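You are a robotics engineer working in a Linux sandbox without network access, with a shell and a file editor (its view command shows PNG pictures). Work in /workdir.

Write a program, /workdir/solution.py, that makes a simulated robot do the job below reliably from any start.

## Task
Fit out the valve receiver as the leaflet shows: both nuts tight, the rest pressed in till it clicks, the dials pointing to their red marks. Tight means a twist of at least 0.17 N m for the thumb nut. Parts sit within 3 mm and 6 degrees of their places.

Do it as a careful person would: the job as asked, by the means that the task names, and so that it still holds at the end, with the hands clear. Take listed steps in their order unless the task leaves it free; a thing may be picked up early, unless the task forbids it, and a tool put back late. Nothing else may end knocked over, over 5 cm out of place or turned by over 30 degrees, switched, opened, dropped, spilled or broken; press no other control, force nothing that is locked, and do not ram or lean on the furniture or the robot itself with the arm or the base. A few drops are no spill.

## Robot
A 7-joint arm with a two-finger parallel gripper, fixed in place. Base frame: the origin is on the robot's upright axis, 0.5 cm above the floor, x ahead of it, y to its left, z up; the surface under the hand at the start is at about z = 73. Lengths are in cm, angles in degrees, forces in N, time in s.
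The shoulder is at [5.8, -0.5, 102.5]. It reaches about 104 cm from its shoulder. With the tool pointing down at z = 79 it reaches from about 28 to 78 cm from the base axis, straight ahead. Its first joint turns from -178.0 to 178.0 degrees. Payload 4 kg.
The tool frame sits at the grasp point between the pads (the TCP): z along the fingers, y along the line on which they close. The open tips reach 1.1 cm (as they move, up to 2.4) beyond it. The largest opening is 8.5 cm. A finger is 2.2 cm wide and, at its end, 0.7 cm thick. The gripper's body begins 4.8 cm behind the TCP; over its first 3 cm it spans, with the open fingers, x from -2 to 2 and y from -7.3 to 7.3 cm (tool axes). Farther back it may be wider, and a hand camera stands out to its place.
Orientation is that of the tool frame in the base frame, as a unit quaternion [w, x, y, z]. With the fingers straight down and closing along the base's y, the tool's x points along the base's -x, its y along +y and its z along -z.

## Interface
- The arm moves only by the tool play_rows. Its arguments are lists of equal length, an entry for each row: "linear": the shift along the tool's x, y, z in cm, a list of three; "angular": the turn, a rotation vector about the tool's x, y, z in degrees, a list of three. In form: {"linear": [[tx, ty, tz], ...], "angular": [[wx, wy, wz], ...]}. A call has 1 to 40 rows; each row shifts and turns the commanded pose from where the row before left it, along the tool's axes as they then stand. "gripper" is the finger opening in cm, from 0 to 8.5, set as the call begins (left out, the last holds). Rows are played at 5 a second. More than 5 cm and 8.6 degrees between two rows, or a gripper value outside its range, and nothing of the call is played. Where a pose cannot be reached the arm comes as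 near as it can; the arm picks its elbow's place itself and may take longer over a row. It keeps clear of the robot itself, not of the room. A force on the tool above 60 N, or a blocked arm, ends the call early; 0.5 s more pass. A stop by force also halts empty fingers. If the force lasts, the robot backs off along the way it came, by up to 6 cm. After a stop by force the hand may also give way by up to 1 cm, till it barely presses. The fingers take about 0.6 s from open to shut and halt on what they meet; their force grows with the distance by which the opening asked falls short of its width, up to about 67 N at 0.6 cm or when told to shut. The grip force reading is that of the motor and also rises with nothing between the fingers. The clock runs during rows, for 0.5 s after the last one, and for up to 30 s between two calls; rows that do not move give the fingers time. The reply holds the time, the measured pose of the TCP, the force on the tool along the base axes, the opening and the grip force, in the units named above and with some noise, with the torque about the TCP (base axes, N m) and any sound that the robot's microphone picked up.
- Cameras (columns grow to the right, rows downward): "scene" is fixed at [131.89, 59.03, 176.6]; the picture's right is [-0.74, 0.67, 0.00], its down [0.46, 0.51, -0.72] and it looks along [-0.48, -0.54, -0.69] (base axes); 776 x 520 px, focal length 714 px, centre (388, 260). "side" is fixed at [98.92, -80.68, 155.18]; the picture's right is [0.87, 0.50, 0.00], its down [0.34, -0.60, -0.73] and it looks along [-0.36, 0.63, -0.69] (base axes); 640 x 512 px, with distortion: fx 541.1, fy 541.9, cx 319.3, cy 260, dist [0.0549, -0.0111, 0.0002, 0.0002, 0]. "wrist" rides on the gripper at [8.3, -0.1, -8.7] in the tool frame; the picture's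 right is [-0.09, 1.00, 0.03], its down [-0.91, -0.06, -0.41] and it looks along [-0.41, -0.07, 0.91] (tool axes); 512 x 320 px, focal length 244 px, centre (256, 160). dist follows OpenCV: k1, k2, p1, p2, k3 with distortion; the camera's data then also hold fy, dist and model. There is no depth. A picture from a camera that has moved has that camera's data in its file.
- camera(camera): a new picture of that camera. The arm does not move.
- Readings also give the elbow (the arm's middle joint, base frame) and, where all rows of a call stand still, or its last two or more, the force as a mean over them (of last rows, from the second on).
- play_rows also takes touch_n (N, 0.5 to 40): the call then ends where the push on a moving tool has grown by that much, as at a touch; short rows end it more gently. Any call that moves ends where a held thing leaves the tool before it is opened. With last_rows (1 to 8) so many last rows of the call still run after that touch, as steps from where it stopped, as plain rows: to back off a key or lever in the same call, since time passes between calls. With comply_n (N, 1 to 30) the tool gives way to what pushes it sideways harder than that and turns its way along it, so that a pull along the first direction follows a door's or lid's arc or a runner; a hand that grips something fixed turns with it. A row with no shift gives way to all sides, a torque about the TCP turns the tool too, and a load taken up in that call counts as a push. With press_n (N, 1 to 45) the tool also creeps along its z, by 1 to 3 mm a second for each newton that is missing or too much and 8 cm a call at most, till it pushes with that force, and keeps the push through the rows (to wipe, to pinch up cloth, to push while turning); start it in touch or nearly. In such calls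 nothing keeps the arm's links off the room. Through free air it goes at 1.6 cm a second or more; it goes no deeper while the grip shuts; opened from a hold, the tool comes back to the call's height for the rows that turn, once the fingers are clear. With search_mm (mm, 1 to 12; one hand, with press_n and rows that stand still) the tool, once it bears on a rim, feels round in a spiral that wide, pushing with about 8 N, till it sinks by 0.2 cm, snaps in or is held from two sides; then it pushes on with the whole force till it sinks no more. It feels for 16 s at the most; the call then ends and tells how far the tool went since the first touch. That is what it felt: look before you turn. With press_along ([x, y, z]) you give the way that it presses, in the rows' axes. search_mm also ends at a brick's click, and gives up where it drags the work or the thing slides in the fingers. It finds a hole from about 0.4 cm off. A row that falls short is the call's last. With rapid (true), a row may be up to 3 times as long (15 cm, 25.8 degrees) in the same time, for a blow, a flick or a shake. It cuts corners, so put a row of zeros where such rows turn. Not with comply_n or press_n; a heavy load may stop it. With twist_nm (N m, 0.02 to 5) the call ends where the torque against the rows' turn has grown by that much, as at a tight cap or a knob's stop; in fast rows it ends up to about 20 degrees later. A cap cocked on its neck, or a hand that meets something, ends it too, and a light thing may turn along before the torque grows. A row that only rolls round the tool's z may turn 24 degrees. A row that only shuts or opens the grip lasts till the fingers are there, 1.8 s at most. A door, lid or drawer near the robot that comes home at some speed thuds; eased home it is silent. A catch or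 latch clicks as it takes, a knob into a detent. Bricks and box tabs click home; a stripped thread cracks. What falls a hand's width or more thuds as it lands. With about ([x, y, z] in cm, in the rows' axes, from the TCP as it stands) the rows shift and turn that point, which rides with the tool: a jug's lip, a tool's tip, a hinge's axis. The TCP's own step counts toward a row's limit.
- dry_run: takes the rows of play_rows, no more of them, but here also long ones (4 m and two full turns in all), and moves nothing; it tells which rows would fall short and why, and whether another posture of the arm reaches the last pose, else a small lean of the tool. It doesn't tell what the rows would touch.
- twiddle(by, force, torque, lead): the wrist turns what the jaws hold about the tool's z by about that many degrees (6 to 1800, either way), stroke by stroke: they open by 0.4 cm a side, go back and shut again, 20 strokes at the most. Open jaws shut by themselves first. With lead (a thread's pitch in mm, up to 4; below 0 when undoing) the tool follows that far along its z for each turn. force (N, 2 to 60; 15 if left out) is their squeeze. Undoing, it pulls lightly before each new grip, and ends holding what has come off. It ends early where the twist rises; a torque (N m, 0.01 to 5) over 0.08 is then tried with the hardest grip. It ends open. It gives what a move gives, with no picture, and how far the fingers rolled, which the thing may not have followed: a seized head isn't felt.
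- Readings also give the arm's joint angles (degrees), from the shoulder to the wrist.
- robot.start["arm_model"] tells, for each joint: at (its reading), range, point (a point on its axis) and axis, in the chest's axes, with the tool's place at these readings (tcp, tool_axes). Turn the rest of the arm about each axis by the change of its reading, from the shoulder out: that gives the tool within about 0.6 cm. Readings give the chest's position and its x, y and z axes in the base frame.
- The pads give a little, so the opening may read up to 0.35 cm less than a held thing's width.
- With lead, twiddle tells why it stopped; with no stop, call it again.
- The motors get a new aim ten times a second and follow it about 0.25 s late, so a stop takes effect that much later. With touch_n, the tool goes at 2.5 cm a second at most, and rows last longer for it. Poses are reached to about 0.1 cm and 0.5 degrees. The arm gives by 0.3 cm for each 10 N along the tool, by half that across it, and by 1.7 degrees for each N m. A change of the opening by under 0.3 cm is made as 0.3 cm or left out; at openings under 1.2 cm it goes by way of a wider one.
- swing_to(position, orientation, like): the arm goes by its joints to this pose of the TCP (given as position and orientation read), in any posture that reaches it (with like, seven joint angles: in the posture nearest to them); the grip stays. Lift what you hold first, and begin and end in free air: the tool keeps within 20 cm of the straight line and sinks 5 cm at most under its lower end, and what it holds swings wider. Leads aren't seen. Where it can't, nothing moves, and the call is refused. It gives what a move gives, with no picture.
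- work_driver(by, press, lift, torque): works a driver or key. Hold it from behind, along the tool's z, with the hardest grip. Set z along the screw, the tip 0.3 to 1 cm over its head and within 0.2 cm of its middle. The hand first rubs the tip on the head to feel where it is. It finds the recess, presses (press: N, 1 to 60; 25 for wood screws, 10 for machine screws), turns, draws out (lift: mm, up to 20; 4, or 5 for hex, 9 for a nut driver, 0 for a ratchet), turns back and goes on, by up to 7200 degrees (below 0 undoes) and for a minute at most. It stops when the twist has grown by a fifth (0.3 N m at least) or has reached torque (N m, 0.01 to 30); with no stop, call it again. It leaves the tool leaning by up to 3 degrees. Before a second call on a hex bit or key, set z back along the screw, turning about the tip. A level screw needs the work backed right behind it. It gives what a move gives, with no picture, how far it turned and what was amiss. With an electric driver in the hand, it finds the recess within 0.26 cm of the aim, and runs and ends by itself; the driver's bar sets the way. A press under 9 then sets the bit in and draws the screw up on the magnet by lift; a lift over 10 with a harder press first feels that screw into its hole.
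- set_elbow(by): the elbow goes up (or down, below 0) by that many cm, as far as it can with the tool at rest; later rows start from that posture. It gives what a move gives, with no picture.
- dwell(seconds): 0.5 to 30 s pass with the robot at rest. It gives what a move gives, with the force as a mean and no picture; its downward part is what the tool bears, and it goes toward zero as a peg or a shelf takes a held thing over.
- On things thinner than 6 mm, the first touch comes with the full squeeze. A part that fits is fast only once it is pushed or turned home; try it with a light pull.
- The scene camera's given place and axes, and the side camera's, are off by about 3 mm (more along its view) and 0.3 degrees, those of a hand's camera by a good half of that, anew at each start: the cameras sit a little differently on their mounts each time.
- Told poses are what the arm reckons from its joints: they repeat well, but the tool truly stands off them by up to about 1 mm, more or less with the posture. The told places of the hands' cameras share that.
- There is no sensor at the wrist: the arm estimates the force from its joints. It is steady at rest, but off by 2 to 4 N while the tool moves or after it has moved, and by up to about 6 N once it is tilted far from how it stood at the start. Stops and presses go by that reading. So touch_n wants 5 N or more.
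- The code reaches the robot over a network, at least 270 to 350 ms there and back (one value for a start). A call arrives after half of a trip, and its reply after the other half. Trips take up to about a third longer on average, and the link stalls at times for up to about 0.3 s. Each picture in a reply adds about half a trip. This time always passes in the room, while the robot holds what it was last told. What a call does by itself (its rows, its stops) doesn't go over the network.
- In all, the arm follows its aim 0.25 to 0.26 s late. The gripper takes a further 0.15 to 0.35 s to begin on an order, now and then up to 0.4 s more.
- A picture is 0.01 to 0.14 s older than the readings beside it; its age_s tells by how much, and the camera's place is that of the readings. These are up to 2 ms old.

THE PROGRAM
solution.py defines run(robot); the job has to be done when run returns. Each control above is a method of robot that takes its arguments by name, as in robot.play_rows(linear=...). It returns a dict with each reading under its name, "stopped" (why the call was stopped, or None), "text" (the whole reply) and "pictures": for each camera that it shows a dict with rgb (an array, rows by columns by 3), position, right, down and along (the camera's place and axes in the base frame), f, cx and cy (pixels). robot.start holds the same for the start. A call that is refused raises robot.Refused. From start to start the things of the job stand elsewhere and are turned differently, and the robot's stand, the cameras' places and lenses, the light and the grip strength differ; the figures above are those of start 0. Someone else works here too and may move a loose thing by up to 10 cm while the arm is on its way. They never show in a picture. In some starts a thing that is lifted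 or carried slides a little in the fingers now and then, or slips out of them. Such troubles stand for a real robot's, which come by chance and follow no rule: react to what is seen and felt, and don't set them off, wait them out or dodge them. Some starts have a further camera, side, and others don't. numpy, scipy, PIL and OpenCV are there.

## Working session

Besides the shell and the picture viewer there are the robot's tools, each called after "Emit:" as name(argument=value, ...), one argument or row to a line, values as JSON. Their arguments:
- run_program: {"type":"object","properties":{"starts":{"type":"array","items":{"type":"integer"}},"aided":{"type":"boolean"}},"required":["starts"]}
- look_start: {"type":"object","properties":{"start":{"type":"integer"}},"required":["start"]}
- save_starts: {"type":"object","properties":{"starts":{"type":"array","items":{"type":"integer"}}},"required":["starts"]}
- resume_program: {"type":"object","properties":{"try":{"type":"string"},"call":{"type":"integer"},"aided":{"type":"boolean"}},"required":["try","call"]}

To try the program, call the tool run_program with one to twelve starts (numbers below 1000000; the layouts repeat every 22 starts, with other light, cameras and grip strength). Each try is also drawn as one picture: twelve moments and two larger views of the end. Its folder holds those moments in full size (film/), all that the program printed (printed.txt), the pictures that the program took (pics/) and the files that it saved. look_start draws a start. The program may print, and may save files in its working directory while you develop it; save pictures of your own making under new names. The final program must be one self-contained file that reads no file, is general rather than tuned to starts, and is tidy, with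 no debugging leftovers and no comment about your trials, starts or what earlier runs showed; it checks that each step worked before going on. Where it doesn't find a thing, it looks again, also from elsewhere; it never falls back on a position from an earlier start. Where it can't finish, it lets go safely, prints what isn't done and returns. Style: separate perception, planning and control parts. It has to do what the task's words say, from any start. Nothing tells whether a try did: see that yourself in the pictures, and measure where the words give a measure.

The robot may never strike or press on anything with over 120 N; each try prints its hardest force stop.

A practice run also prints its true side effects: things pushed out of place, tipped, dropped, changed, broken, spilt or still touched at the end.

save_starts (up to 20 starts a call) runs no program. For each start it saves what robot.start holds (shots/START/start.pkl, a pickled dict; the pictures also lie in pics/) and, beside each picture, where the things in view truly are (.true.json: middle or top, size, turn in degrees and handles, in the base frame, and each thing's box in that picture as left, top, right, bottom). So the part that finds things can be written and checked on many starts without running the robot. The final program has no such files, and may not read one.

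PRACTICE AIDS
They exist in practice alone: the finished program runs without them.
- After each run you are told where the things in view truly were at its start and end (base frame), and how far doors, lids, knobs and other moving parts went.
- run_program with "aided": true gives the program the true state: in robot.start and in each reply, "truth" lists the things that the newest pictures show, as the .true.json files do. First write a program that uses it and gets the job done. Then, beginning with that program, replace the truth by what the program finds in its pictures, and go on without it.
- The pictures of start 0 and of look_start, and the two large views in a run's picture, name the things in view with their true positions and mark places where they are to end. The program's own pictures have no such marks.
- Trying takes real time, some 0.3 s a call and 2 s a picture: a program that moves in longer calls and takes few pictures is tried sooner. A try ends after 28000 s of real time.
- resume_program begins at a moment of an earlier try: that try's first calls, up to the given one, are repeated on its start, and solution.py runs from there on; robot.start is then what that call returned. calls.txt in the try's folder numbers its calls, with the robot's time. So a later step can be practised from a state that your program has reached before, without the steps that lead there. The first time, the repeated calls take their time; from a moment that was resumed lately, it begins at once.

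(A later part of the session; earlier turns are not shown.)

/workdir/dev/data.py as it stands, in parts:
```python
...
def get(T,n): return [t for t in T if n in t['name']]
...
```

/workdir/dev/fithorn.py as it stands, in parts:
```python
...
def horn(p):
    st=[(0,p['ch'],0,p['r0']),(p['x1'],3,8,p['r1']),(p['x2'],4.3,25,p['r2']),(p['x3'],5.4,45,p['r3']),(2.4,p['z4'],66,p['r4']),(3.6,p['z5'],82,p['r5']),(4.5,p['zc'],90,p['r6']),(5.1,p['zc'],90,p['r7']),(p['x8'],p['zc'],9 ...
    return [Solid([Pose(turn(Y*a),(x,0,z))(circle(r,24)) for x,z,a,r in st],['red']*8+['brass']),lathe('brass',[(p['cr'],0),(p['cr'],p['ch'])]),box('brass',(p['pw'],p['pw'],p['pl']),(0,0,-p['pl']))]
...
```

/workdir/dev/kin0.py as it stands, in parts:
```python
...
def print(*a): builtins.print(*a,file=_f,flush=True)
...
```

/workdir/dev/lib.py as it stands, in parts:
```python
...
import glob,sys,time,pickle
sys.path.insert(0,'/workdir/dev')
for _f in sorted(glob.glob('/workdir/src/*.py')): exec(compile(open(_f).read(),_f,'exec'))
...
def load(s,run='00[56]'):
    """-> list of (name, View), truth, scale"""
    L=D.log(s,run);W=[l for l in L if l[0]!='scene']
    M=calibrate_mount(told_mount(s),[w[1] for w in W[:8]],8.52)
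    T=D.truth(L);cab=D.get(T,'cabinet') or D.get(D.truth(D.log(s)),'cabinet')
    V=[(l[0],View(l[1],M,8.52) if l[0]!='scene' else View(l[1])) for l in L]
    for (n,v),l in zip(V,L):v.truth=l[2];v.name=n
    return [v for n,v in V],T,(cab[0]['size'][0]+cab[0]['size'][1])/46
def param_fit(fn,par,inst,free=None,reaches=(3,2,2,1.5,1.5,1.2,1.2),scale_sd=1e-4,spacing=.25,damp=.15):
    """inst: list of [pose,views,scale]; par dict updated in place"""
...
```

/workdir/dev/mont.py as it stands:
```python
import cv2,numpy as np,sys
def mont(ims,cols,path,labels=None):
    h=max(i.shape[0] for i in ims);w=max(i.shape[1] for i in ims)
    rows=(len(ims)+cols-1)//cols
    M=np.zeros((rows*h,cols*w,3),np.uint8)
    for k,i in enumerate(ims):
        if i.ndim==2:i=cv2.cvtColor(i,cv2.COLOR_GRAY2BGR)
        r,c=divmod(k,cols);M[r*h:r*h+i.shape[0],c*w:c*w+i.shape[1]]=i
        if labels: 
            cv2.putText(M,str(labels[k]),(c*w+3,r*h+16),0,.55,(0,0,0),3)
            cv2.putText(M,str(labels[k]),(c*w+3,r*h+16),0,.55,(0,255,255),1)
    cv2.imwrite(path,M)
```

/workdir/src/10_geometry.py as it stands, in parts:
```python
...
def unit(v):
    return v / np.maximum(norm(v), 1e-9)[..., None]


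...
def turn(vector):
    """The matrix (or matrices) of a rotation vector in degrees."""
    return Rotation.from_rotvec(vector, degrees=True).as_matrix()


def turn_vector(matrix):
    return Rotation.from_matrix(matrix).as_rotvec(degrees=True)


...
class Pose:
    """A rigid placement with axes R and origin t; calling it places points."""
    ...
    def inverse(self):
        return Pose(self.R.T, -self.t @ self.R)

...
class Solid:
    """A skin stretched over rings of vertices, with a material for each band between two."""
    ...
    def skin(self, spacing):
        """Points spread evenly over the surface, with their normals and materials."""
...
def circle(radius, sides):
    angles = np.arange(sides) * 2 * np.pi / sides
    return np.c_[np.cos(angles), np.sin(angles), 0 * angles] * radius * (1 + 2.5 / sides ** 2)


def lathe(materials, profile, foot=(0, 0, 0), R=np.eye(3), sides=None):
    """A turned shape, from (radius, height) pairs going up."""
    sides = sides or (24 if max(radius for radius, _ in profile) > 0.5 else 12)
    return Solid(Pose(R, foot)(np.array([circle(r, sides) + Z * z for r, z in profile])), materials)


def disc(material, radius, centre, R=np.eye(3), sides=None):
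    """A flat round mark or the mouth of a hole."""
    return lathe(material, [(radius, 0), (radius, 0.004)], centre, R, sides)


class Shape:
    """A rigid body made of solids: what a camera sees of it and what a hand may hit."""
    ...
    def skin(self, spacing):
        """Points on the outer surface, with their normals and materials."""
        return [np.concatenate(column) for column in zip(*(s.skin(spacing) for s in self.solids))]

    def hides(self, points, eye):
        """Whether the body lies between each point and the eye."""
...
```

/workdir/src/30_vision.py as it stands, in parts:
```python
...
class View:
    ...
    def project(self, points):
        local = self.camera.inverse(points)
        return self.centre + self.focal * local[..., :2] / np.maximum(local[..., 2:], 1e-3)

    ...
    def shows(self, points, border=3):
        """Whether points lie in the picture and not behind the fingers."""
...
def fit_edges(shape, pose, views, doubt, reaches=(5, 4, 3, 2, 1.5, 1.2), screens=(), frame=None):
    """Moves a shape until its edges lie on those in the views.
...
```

View /workdir/tmp/a.png

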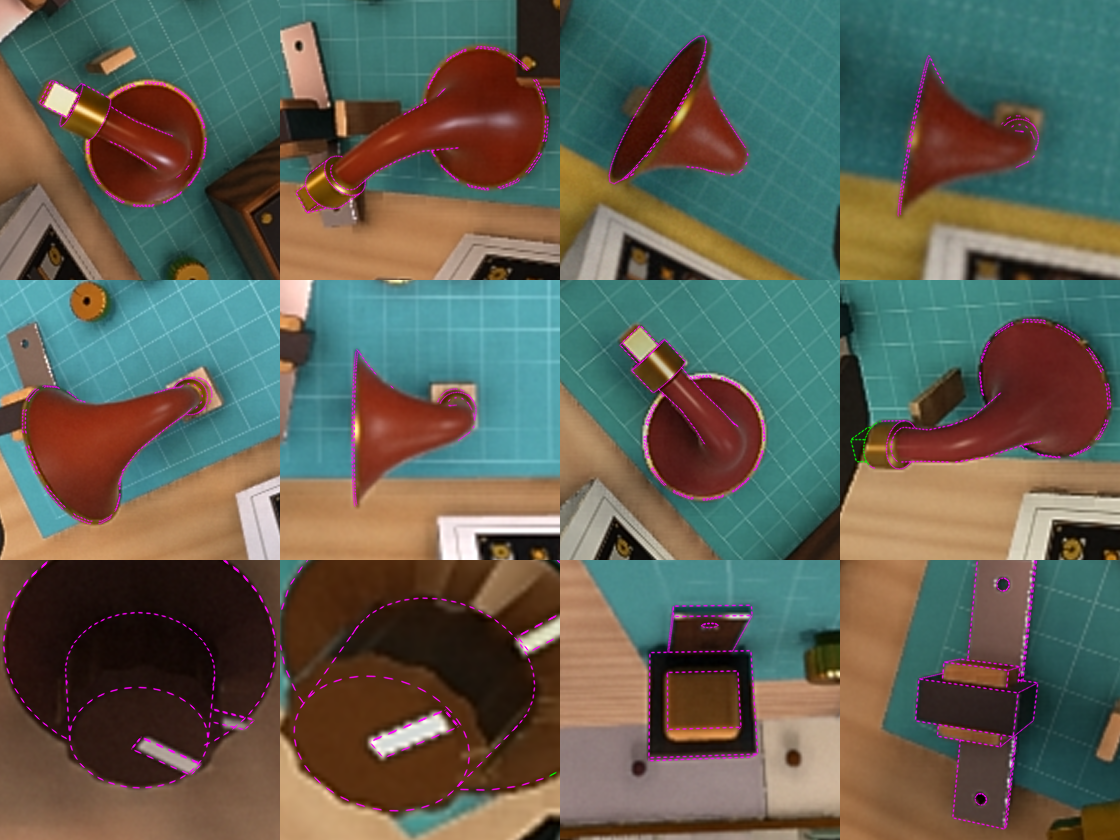

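```bash
cd /workdir && cat >> src/20_models.py <<'EOF'


ONE_PIN = [(0, 0)]
TWO_PINS = [(-0.8, 0), (0.8, 0)]
FOUR_PINS = list(product((-0.6, 0.6), repeat=2))


def pins(pattern):
    return [lathe("steel", [(0.08, -1.0), (0.15, -0.8), (0.15, 0)], (x, y, 0)) for x, y in pattern]


def socket(material, size, x, y, pattern, bore):
    return [box(material, (*size, 1.2), (x, y, 0))] + [disc("hole", bore, (x + a, y + b, 1.2)) for a, b in pattern]


def square_socket(material, side, height, x, y):
    return [box(material, (side, side, height), (x, y, 0)), box("hole", (1.24, 1.24, 0.004), (x, y, height))]


def cabinet_solids():
    solids = [box("black", (29.3, 15.35, 0.3), (0, 0, -0.3)), box("walnut", (29.9, 15.9, 5.0), (0, 0, -5.3))]
    for x in (-5.5, 0, 5.5):
        solids += socket("white", (3.26, 3.26), x, 5, FOUR_PINS, 0.17)
    for x, y in ((-2.8, 0.6), (2.8, 0.6), (-11.6, 6), (-11.6, 2)):
        solids += socket("white", (3.26, 1.66), x, y, TWO_PINS, 0.17)
    solids += socket("brass", (1.8, 1.8), 7.2, -4.4, ONE_PIN, 0.17) + square_socket("brass", 3.02, 1.7, -12, -2.8)
    for x in (-5.2, 1.8):
        solids += [lathe("brass", [(0.82, 0), (0.82, 0.2)], (x, -4.4, 0)),
                   lathe("brass", [(0.28, 0.2), (0.28, 1.4)], (x, -4.4, 0))]
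    solids += [lathe("brass", [(0.25, 0), (0.25, 1.7)], (12, y, 0)) for y in (-5, 5)]
    return solids + [disc("brass", 0.26, (x, y, 0.08)) for x in (-14.1, 14.1) for y in (-7.1, 7.1)]


def board_solids():
    solids = [box("teal", (71.8, 23.5, 0.8), (0, 0, -0.8)), box("beech", (0.6, 1.8, 4.2), (25.35, 7.2, 0))]
    for x in (-32.75, -26.05, -19.35):
        solids += socket("beech", (3, 3), x, 7, FOUR_PINS, 0.2)
    for x, y in ((-32.15, -6.8), (-25.75, -6.8), (-31.45, 0), (-21.95, 0)):
        solids += socket("beech", (3, 1.8), x, y, TWO_PINS, 0.2)
    solids += socket("beech", (1.6, 1.6), -19.45, -6.8, ONE_PIN, 0.2)
    return solids + square_socket("beech", 2.6, 1.5, 19.95, 7.2)


def valve_solids(colour):
    profile = [(1.3, 0), (1.3, 2.15), (1.38, 2.7), (1.8, 4.6), (1.75, 5.58), (1.53, 6.3), (0.99, 7.05), (0.25, 7.45)]
    return [lathe(["brown"] + [colour] * 3 + ["mirror"] * 3, profile)] + pins(FOUR_PINS)


def coil_solids(colour, radius):
    ring = lathe(colour, [(radius, -0.7), (radius, 0.7)], (0, 0, radius + 1), turn(X * 90), 32)
    eyes = [disc("hole", radius - 1.25, (0, -0.7 * side, radius + 1), turn(X * 90 * side)) for side in (1, -1)]
    return [ring, box("brown", (2.9, 1.4, 1.25))] + eyes + pins(TWO_PINS)


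def condenser_solids():
    return [box("blue", (2.72, 1.3, 2.54), (0, 0, 0.03))] + pins(TWO_PINS)


def pilot_solids():
    profile = [(0.7, 0), (0.7, 1.27), (0.8, 1.86), (0.6, 2.55), (0.25, 2.77)]
    return [lathe(["brass"] + ["amber"] * 3, profile)] + pins(ONE_PIN)


def nut_solids():
    return [lathe("brass", [(0.75, 0), (0.75, 0.5), (1.21, 0.63), (1.21, 1.78)]),
            disc("hole", 0.22, (0, 0, 1.78)), disc("hole", 0.22, (0, 0, 0), turn(X * 180))]


def dial_solids():
    return [lathe("brown", [(2.48, 0), (2.48, 0.12), (1.35, 0.5), (1.15, 2.12)], sides=32),
            box("white", (1.15, 0.27, 0.004), (0.54, 0, 2.17)),
            box("white", (1.05, 0.27, 0.004), (1.98, 0, 0.45), turn(Y * 10))]


def transformer_solids():
    return [box("steel", (2.6, 12.38, 0.36)), box("black", (4.12, 1.74, 3.82), (0, 0, 0.36)),
            box("yellow", (2.74, 3.14, 2.05), (0, 0, 1.26))] + [disc("hole", 0.28, (0, y, 0.36)) for y in (-5, 5)]


def horn_solids():
    """The horn's mouth opens along +x; each station is (x, z, bend, radius)."""
    stations = [(0, 1.4, 0, 0.7), (0, 3, 2, 0.7), (0.12, 4.3, 20, 0.79), (0.66, 5.4, 45, 0.92),
                (2.4, 6.3, 72, 1.33), (3.6, 6.33, 86, 1.9), (4.5, 6.35, 90, 2.6), (5.1, 6.35, 90, 3.33),
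                (5.38, 6.35, 90, 3.74), (5.5, 6.35, 90, 3.82)]
    neck = Solid([Pose(turn(Y * bend), (x, 0, z))(circle(radius, 24)) for x, z, bend, radius in stations], "maroon")
    return [neck, lathe("brass", [(1.08, 0), (1.08, 1.4)]), box("brass", (1.16, 1.16, 1.2), (0, 0, -1.2))]
EOF
cat > dev/colours.py <<'EOF'
from lib import *
SOL={'gold valve':valve_solids('gold'),'red valve':valve_solids('red'),'silver valve':valve_solids('silver'),'orange':coil_solids('orange',2.1),'green':coil_solids('green',2.7),'condenser':condenser_solids(),'pilot':pilot_solids(),'nut':nut_solids(),'dial':dial_solids(),'transformer':transformer_solids(),'horn':horn_solids()}
R=pickle.load(open('/workdir/tmp/parts.pkl','rb'))+pickle.load(open('/workdir/tmp/horn.pkl','rb'))
mats=dict(zip(D.STARTS,pickle.load(open('/workdir/tmp/mat.pkl','rb'))[1]))
cabs=dict(zip(D.STARTS,[I[0] for I in pickle.load(open('/workdir/tmp/cab.pkl','rb'))[1]]))
C={};rng=np.random.default_rng(0)
def add(m,s,v,P,n=150):
    P=P[v.shows(P)]
    if len(P)>3:
        u=np.round(v.project(P[rng.integers(len(P),size=n)])).astype(int);C.setdefault(m,[]).append((s,v.rgb[u[:,1],u[:,0]]))
for s in D.STARTS:
    V,T,sc=load(s)
    items=[(Shape(SOL[r[0]],sc),r[3],[V[i] for i in r[4]],.15) for r in R if r[1:3]==(s,'00[56]')]
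    items=[(sh,fit_edges(sh,po,W,[.2]*3+[10]*3).pose,W,sp) for sh,po,W,sp in items]
    items+=[(Shape(board_solids(),sc),mats[s][0],V[:8:2],.4),(Shape(cabinet_solids(),sc),cabs[s],[v for v in V if v.name=='cab'],.41)]
    for sh,po,W,sp in items:
        P,N,M=sh.skin(sp)
        for v in W:
            e=po.inverse(v.camera.t);ok=dot(unit(e-P),N)>.35;ok[ok]=~sh.hides(P[ok],e)
            for m in set(M[ok]):
                if m!='hole':add(m+('*' if sp==.41 else ''),s,v,po(P[ok&(M==m)]))
    for v in V[:8:2]:add('table',s,v,mats[s][0](np.c_[rng.uniform(-45,45,300),rng.uniform(-28,-14,300),np.zeros(300)]))
pickle.dump(C,open('/workdir/tmp/col.pkl','wb'))
EOF
python dev/colours.py; cat > tmp/t4.py <<'EOF'
import sys;sys.path.insert(0,'/workdir/dev')
from lib import *
C=pickle.load(open('/workdir/tmp/col.pkl','rb'))
im=np.zeros((len(C)*36,21*44+90,3),'u1')
for i,(m,L) in enumerate(sorted(C.items())):
    A=np.vstack([c for s,c in L]);h=cv2.cvtColor(A[None].astype('f4')/255,cv2.COLOR_RGB2HSV)[0];h[:,0]=(h[:,0]+60)%360-60
    q=np.percentile(h,[10,25,50,75,90],axis=0);print(m.ljust(8),q[:,0].round().astype(int),q[:,1],q[:,2])
    cv2.putText(im,m,(2,i*36+22),0,.55,(255,255,255))
    for j,s in enumerate(D.STARTS):
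        A=[c for t,c in L if t==s]
        if A:
            A=np.vstack(A);A=A[np.random.randint(len(A),size=17*21)];A=A[np.argsort(A.sum(1))].reshape(17,21,3)
            im[i*36:i*36+34,90+j*44:90+j*44+42]=A.repeat(2,0).repeat(2,1)[...,::-1]
cv2.imwrite('/workdir/tmp/a.png',im)
EOF
python tmp/t4.py
```

```text
amber    [31 34 36 41 45] [0.62 0.73 0.83 0.91 0.96] [0.62 0.73 0.84 0.93 1.  ]
beech    [14 28 33 43 76] [0.26 0.36 0.45 0.55 0.73] [0.23 0.33 0.61 0.84 0.93]
black    [12 17 24 32 60] [0.27 0.32 0.38 0.46 0.65] [0.14 0.19 0.24 0.29 0.36]
black*   [ 4 15 21 30 40] [0.18 0.25 0.35 0.45 0.54] [0.08 0.1  0.15 0.23 0.4 ]
blue     [209 212 217 221 226] [0.39 0.5  0.61 0.68 0.73] [0.46 0.54 0.62 0.7  0.77]
brass    [27 31 36 41 52] [0.42 0.62 0.79 0.89 0.96] [0.29 0.38 0.52 0.77 0.95]
brass*   [22 30 34 37 42] [0.64 0.75 0.86 0.95 1.  ] [0.07 0.29 0.46 0.65 0.87]
brown    [12 16 20 24 28] [0.42 0.58 0.69 0.77 0.83] [0.19 0.24 0.3  0.37 0.47]
gold     [37 41 44 47 50] [0.63 0.68 0.75 0.79 0.83] [0.58 0.69 0.8  0.89 0.96]
green    [108 113 124 130 137] [0.41 0.45 0.5  0.55 0.58] [0.36 0.43 0.49 0.56 0.63]
maroon   [-2  2  7 12 18] [0.56 0.68 0.75 0.82 0.89] [0.27 0.36 0.45 0.54 0.62]
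mirror   [  0  19  30  47 195] [0.08 0.19 0.37 0.61 0.79] [0.06 0.11 0.17 0.25 0.41]
orange   [21 23 29 32 36] [0.62 0.71 0.81 0.87 0.95] [0.32 0.69 0.85 0.94 1.  ]
red      [-3  2  6 10 13] [0.7  0.75 0.81 0.88 0.93] [0.45 0.55 0.65 0.75 0.87]
silver   [-21  10  51 137 229] [0.02 0.05 0.06 0.09 0.12] [0.51 0.68 0.79 0.88 0.98]
steel    [ 16  24  32  55 166] [0.06 0.13 0.24 0.39 0.51] [0.27 0.35 0.47 0.62 0.81]
table    [22 27 33 40 45] [0.37 0.42 0.49 0.59 0.67] [0.32 0.66 0.74 0.84 0.92]
teal     [ 20  39 172 180 186] [0.25 0.39 0.49 0.55 0.61] [0.18 0.36 0.48 0.56 0.65]
walnut*  [ 19  23  32 114 177] [0.17 0.33 0.46 0.59 0.7 ] [0.26 0.33 0.41 0.55 0.69]
white    [22 27 33 45 60] [0.06 0.1  0.16 0.22 0.31] [0.5  0.67 0.84 0.96 1.  ]
white*   [25 30 40 58 74] [0.04 0.11 0.16 0.21 0.27] [0.41 0.76 0.89 0.96 1.  ]
yellow   [25 27 31 34 37] [0.51 0.59 0.65 0.71 0.78] [0.37 0.5  0.62 0.72 0.79]
```

View /workdir/tmp/a.png

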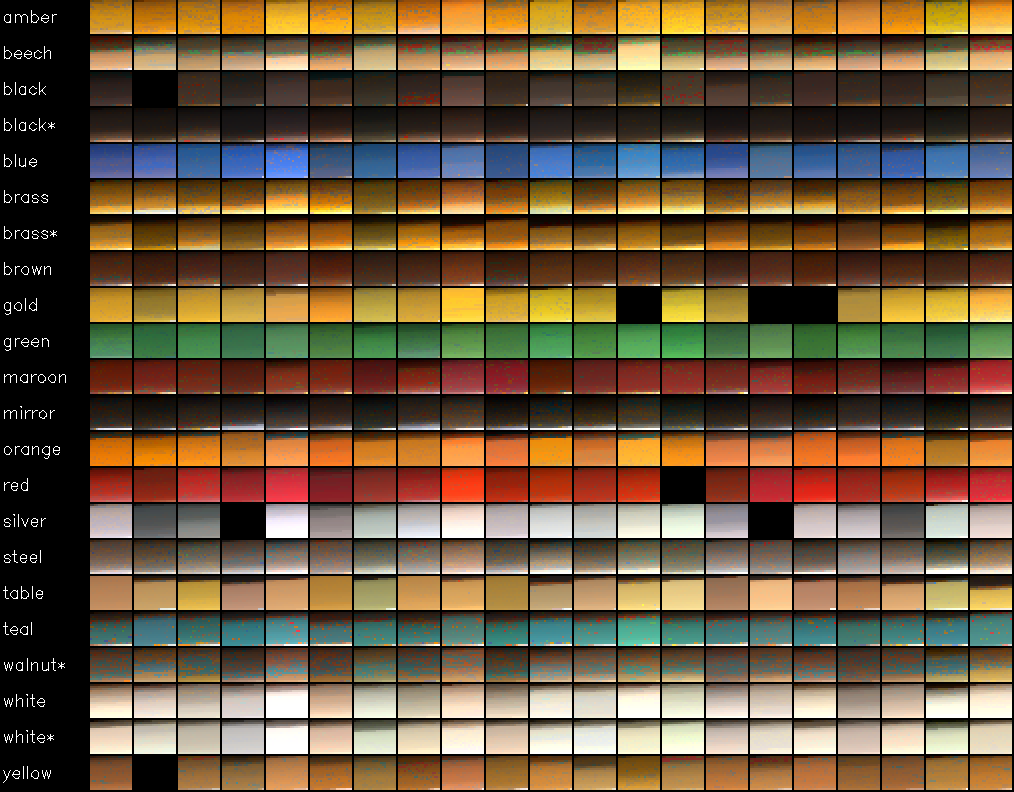

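```bash
cd /workdir && cat > dev/fitleaf.py <<'EOF'
from lib import *
def leaf(p): return [box('white',(p['w'],.004,p['l']),(0,0,p['z']),turn(X*-10*p['a']))]
p=dict(w=42,l=32.3,z=.2,a=3.5)
mats=dict(zip(D.STARTS,pickle.load(open('/workdir/tmp/mat.pkl','rb'))[1]))
inst=[]
for s in D.STARTS:
    V,T,sc=load(s);t=D.get(T,'leaflet')[0];V=[v for v in V if v.name!='scene' and (s not in(4,8) or v.name=='survey')];m=mats[s][0]
    po=Pose(turn(Z*t['yaw']),[*t['centre'][:2],t['foot_top_z'][0]])@Pose(t=(0,-9.4,0))
    W=V[:10]
    f=fit_edges(Shape(leaf(p),1,1),po,W,[1,1,.1,1,.1,2],(10,8,6,4,3,2));inst.append([f.pose,W,1,V,m,t])
G=[I[:3] for I in inst]
param_fit(leaf,p,G,['w','l'],spacing=1,reaches=(5,4,3,2,2))
ims=[]
for s,g,I in zip(D.STARTS,G,inst):
    r=I[4].inverse@g[0];print(s,r.t,turn_vector(r.R),I[5]['size'],I[5]['tilt'],I[5]['foot_top_z'],g[0].inverse(np.array(I[5]['centre'])))
    F=g[0]@Pose(turn(X*-35),(0,0,.2))
    xx,zz=np.meshgrid(np.arange(-8,5,1/16),np.arange(10,1,-1/16));P=F(np.stack([xx,0*xx,zz],-1))
    v=max(I[3],key=lambda v:v.shows(P[::8,::8]).mean()**3*cv2.contourArea(v.project(P[[0,0,-1,-1],[0,-1,-1,0]]).clip(0,512).astype('f4')))
    ims.append(cv2.remap(v.rgb[...,::-1].copy(),v.project(P).astype('f4'),None,cv2.INTER_CUBIC))
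mont(ims,6,'/workdir/tmp/a.png',D.STARTS)
EOF
python dev/fitleaf.py
```

```text
Traceback (most recent call last):
  File "/workdir/dev/fitleaf.py", line 7, in <module>
    V,T,sc=load(s);t=D.get(T,'leaflet')[0];V=[v for v in V if v.name!='scene' and (s not in(4,8) or v.name=='survey')];m=mats[s][0]
                     ~~~~~~~~~~~~~~~~~~^^^
IndexError: list index out of range
```

View /workdir/tmp/a.png

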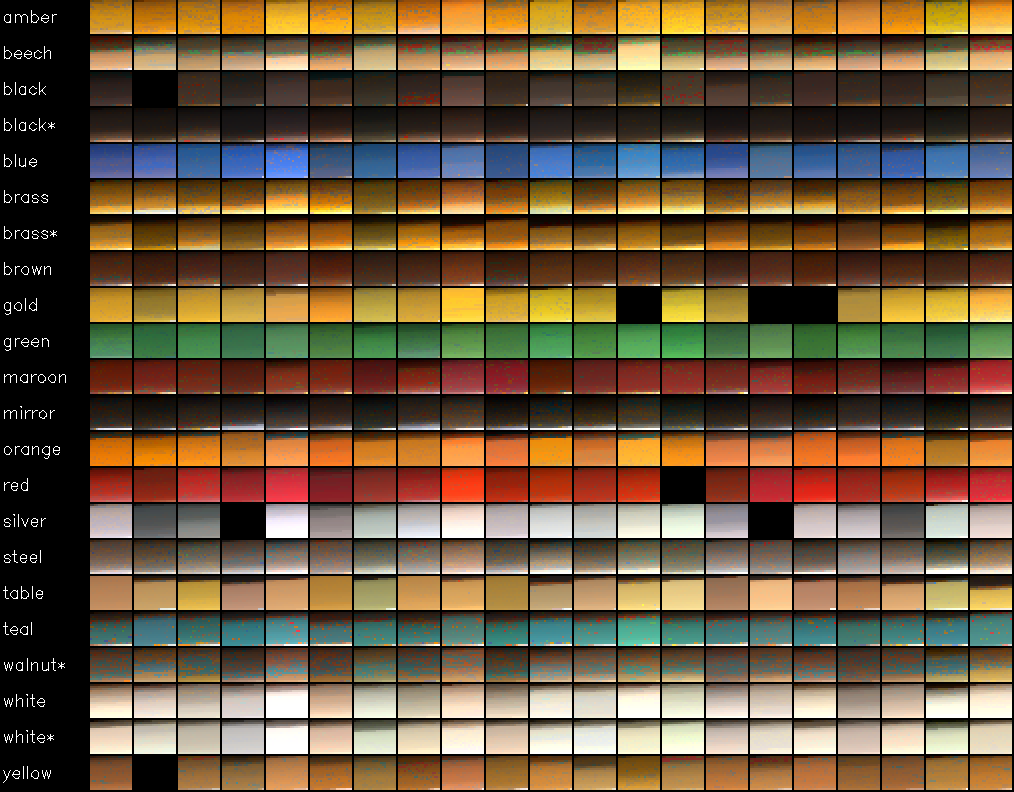

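```bash
cd /workdir && cat > dev/fitleaf.py <<'EOF'
from lib import *
def leaf(p): return [box('white',(p['w'],.1,p['l']),(0,0,p['z']),turn(X*-10*p['a']))]
p=dict(w=42,l=32.3,z=.2,a=3.5)
mats=dict(zip(D.STARTS,pickle.load(open('/workdir/tmp/mat.pkl','rb'))[1]))
inst=[]
for s in D.STARTS:
    V,T,sc=load(s);V=[v for v in V if (s not in(4,8) or v.name=='survey')];m=mats[s][0]
    W=V[:12];sh=Shape(leaf(p),1,1)
    f=max((fit_edges(sh,m@Pose(t=(x,y,-.8*sc)),W,[2,2,.1,2,.1,2],(10,8,6,4,3,2),frame=m@Pose(t=(x,y,-.8))) for x in(-2,0,2) for y in(12,13.5)),key=lambda f:f.support);inst.append([f.pose,W,1,V,m,f.support])
G=[I[:3] for I in inst]
param_fit(leaf,p,G,['w','l'],spacing=1,reaches=(5,4,3,2,2))
ims=[]
for s,g,I in zip(D.STARTS,G,inst):
    r=I[4].inverse@g[0];print(s,r.t,turn_vector(r.R),round(I[5],2),end=' | ')
    F=g[0]@Pose(turn(X*-35),(0,0,.2))
    xx,zz=np.meshgrid(np.arange(-10,3,1/16),np.arange(10,1,-1/16));P=F(np.stack([xx,0*xx,zz],-1))
    v=max(I[3],key=lambda v:v.shows(P[::8,::8]).mean()**3*cv2.contourArea(v.project(P[[0,0,-1,-1],[0,-1,-1,0]]).clip(0,512).astype('f4')))
    ims.append(cv2.remap(v.rgb[...,::-1].copy(),v.project(P).astype('f4'),None,cv2.INTER_CUBIC))
mont(ims,6,'/workdir/tmp/a.png',D.STARTS)
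EOF
python dev/fitleaf.py
```

```text
{'w': 42.077, 'l': 32.219, 'z': 0.2, 'a': 3.5} support 0.501
1 [-1.13 13.12 -0.45] [ 5.3  -0.22 -0.04] 0.45 | 2 [-1.18 12.98 -0.46] [4.1  0.73 0.29] 0.37 | 3 [ 0.84 11.29 -0.27] [-10.28  -0.01   0.03] 0.44 | 4 [-0.24 11.   -0.49] [ 3.72 -3.18 -0.74] 0.59 | 5 [-2.06 11.04 -0.24] [ 4.71 -0.09 -0.01] 0.46 | 6 [ 0.63 10.99 -0.44] [8.69 0.49 0.23] 0.4 | 29 [-0.01 12.93 -0.36] [ 4.54 -0.2  -0.02] 0.44 | 8 [ 0.06 12.14 -1.89] [ 4.98 -0.18 -0.12] 0.52 | 31 [ 0.72 13.   -0.41] [14.29  0.26  0.22] 0.48 | 10 [ 0.12 12.87 -0.28] [ 1.67 -0.02 -0.09] 0.32 | 11 [ 0.04 12.96 -0.43] [ 4.58 -0.2  -0.03] 0.59 | 12 [ 0.27 11.47 -2.01] [ 5.14 -0.11 -0.03] 0.33 | 22 [-0.08 13.   -0.51] [ 4.24 -0.24 -0.13] 0.36 | 13 [-0.16 13.03 -0.53] [ 4.67 -0.4  -0.19] 0.44 | 14 [-0.04 13.03 -0.49] [ 7.22 -0.44 -0.06] 0.4 | 15 [-1.32 12.84 -0.25] [5.87 0.41 0.76] 0.37 | 16 [ 0.4  13.04 -0.41] [ 3.46 -0.51  0.27] 0.49 | 17 [ 0.06 12.85 -0.22] [ 5.1  -0.12 -0.02] 0.44 | 18 [ 0.01 12.97 -0.44] [4.76 0.23 0.19] 0.45 | 19 [ 0.01 13.02 -0.47] [ 5.63 -0.06 -0.  ] 0.56 | 20 [ 0.96 13.26 -0.31] [ 5.07 -0.37  0.66] 0.56 | 
```

```bash
cd /workdir && sed -i 's/l=32.3,z=.2,a=3.5/l=29.7,z=.3,a=3.0/; s/for x in(-2,0,2) for y in(12,13.5)/for x in(0,) for y in(13,)/; s/\[2,2,.1,2,.1,2\],(10,8,6,4,3,2)/[.3,.3,.02,.1,.1,1],(4,3,2)/; s/X\*-35/X*-30/; s/np.arange(-10,3,1\/16),np.arange(10,1,-1\/16)/np.arange(-9.5,3.5,1\/16),np.arange(9,0,-1\/16)/' dev/fitleaf.py && python dev/fitleaf.py
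```

```text
{'w': 42.06, 'l': 29.85, 'z': 0.3, 'a': 3.0} support 0.535
1 [-0.49 13.05 -0.44] [-2.28  1.49  0.69] 0.36 | 2 [ 0.11 12.95 -0.54] [-0.82  0.07 -0.03] 0.34 | 3 [-0.36 13.41 -0.6 ] [ 0.47 -0.08 -0.13] 0.3 | 4 [ 0.05 12.93 -0.59] [ 0.75 -0.04 -0.02] 0.73 | 5 [-0.63 13.25 -0.58] [-0.42 -0.11  0.23] 0.34 | 6 [-0.08 12.8  -0.35] [-0.22  0.02  0.14] 0.38 | 29 [-0.03 12.94 -0.54] [ 0.13 -0.07 -0.04] 0.54 | 8 [ 0.07 12.93 -0.59] [ 0.12 -0.35 -0.07] 0.57 | 31 [-0.01 12.94 -0.52] [ 0.34 -0.53 -0.16] 0.43 | 10 [ 0.09 12.81 -0.28] [-3.22 -0.28 -0.17] 0.35 | 11 [ 0.02 12.91 -0.46] [-0.81 -0.21 -0.04] 0.56 | 12 [ 0.   12.91 -0.4 ] [-0.48  0.14  0.17] 0.42 | 22 [-0.07 13.01 -0.7 ] [-0.4  -0.41 -0.09] 0.37 | 13 [-0.17 13.01 -0.6 ] [-0.27 -0.4  -0.21] 0.44 | 14 [-0.02 12.94 -0.45] [-0.14 -0.18 -0.05] 0.41 | 15 [-0.6  12.83 -0.37] [-1.05  0.9   1.08] 0.27 | 16 [ 0.4  12.98 -0.38] [-1.43 -0.36  0.26] 0.46 | 17 [ 0.   12.97 -0.64] [ 1.35 -0.2   0.01] 0.45 | 18 [-0.01 12.91 -0.45] [-0.62  0.23  0.17] 0.42 | 19 [ 0.06 13.12 -0.74] [3.07 0.26 0.11] 0.53 | 20 [ 0.96 13.25 -0.43] [ 0.15 -0.45  0.65] 0.47 | 
```

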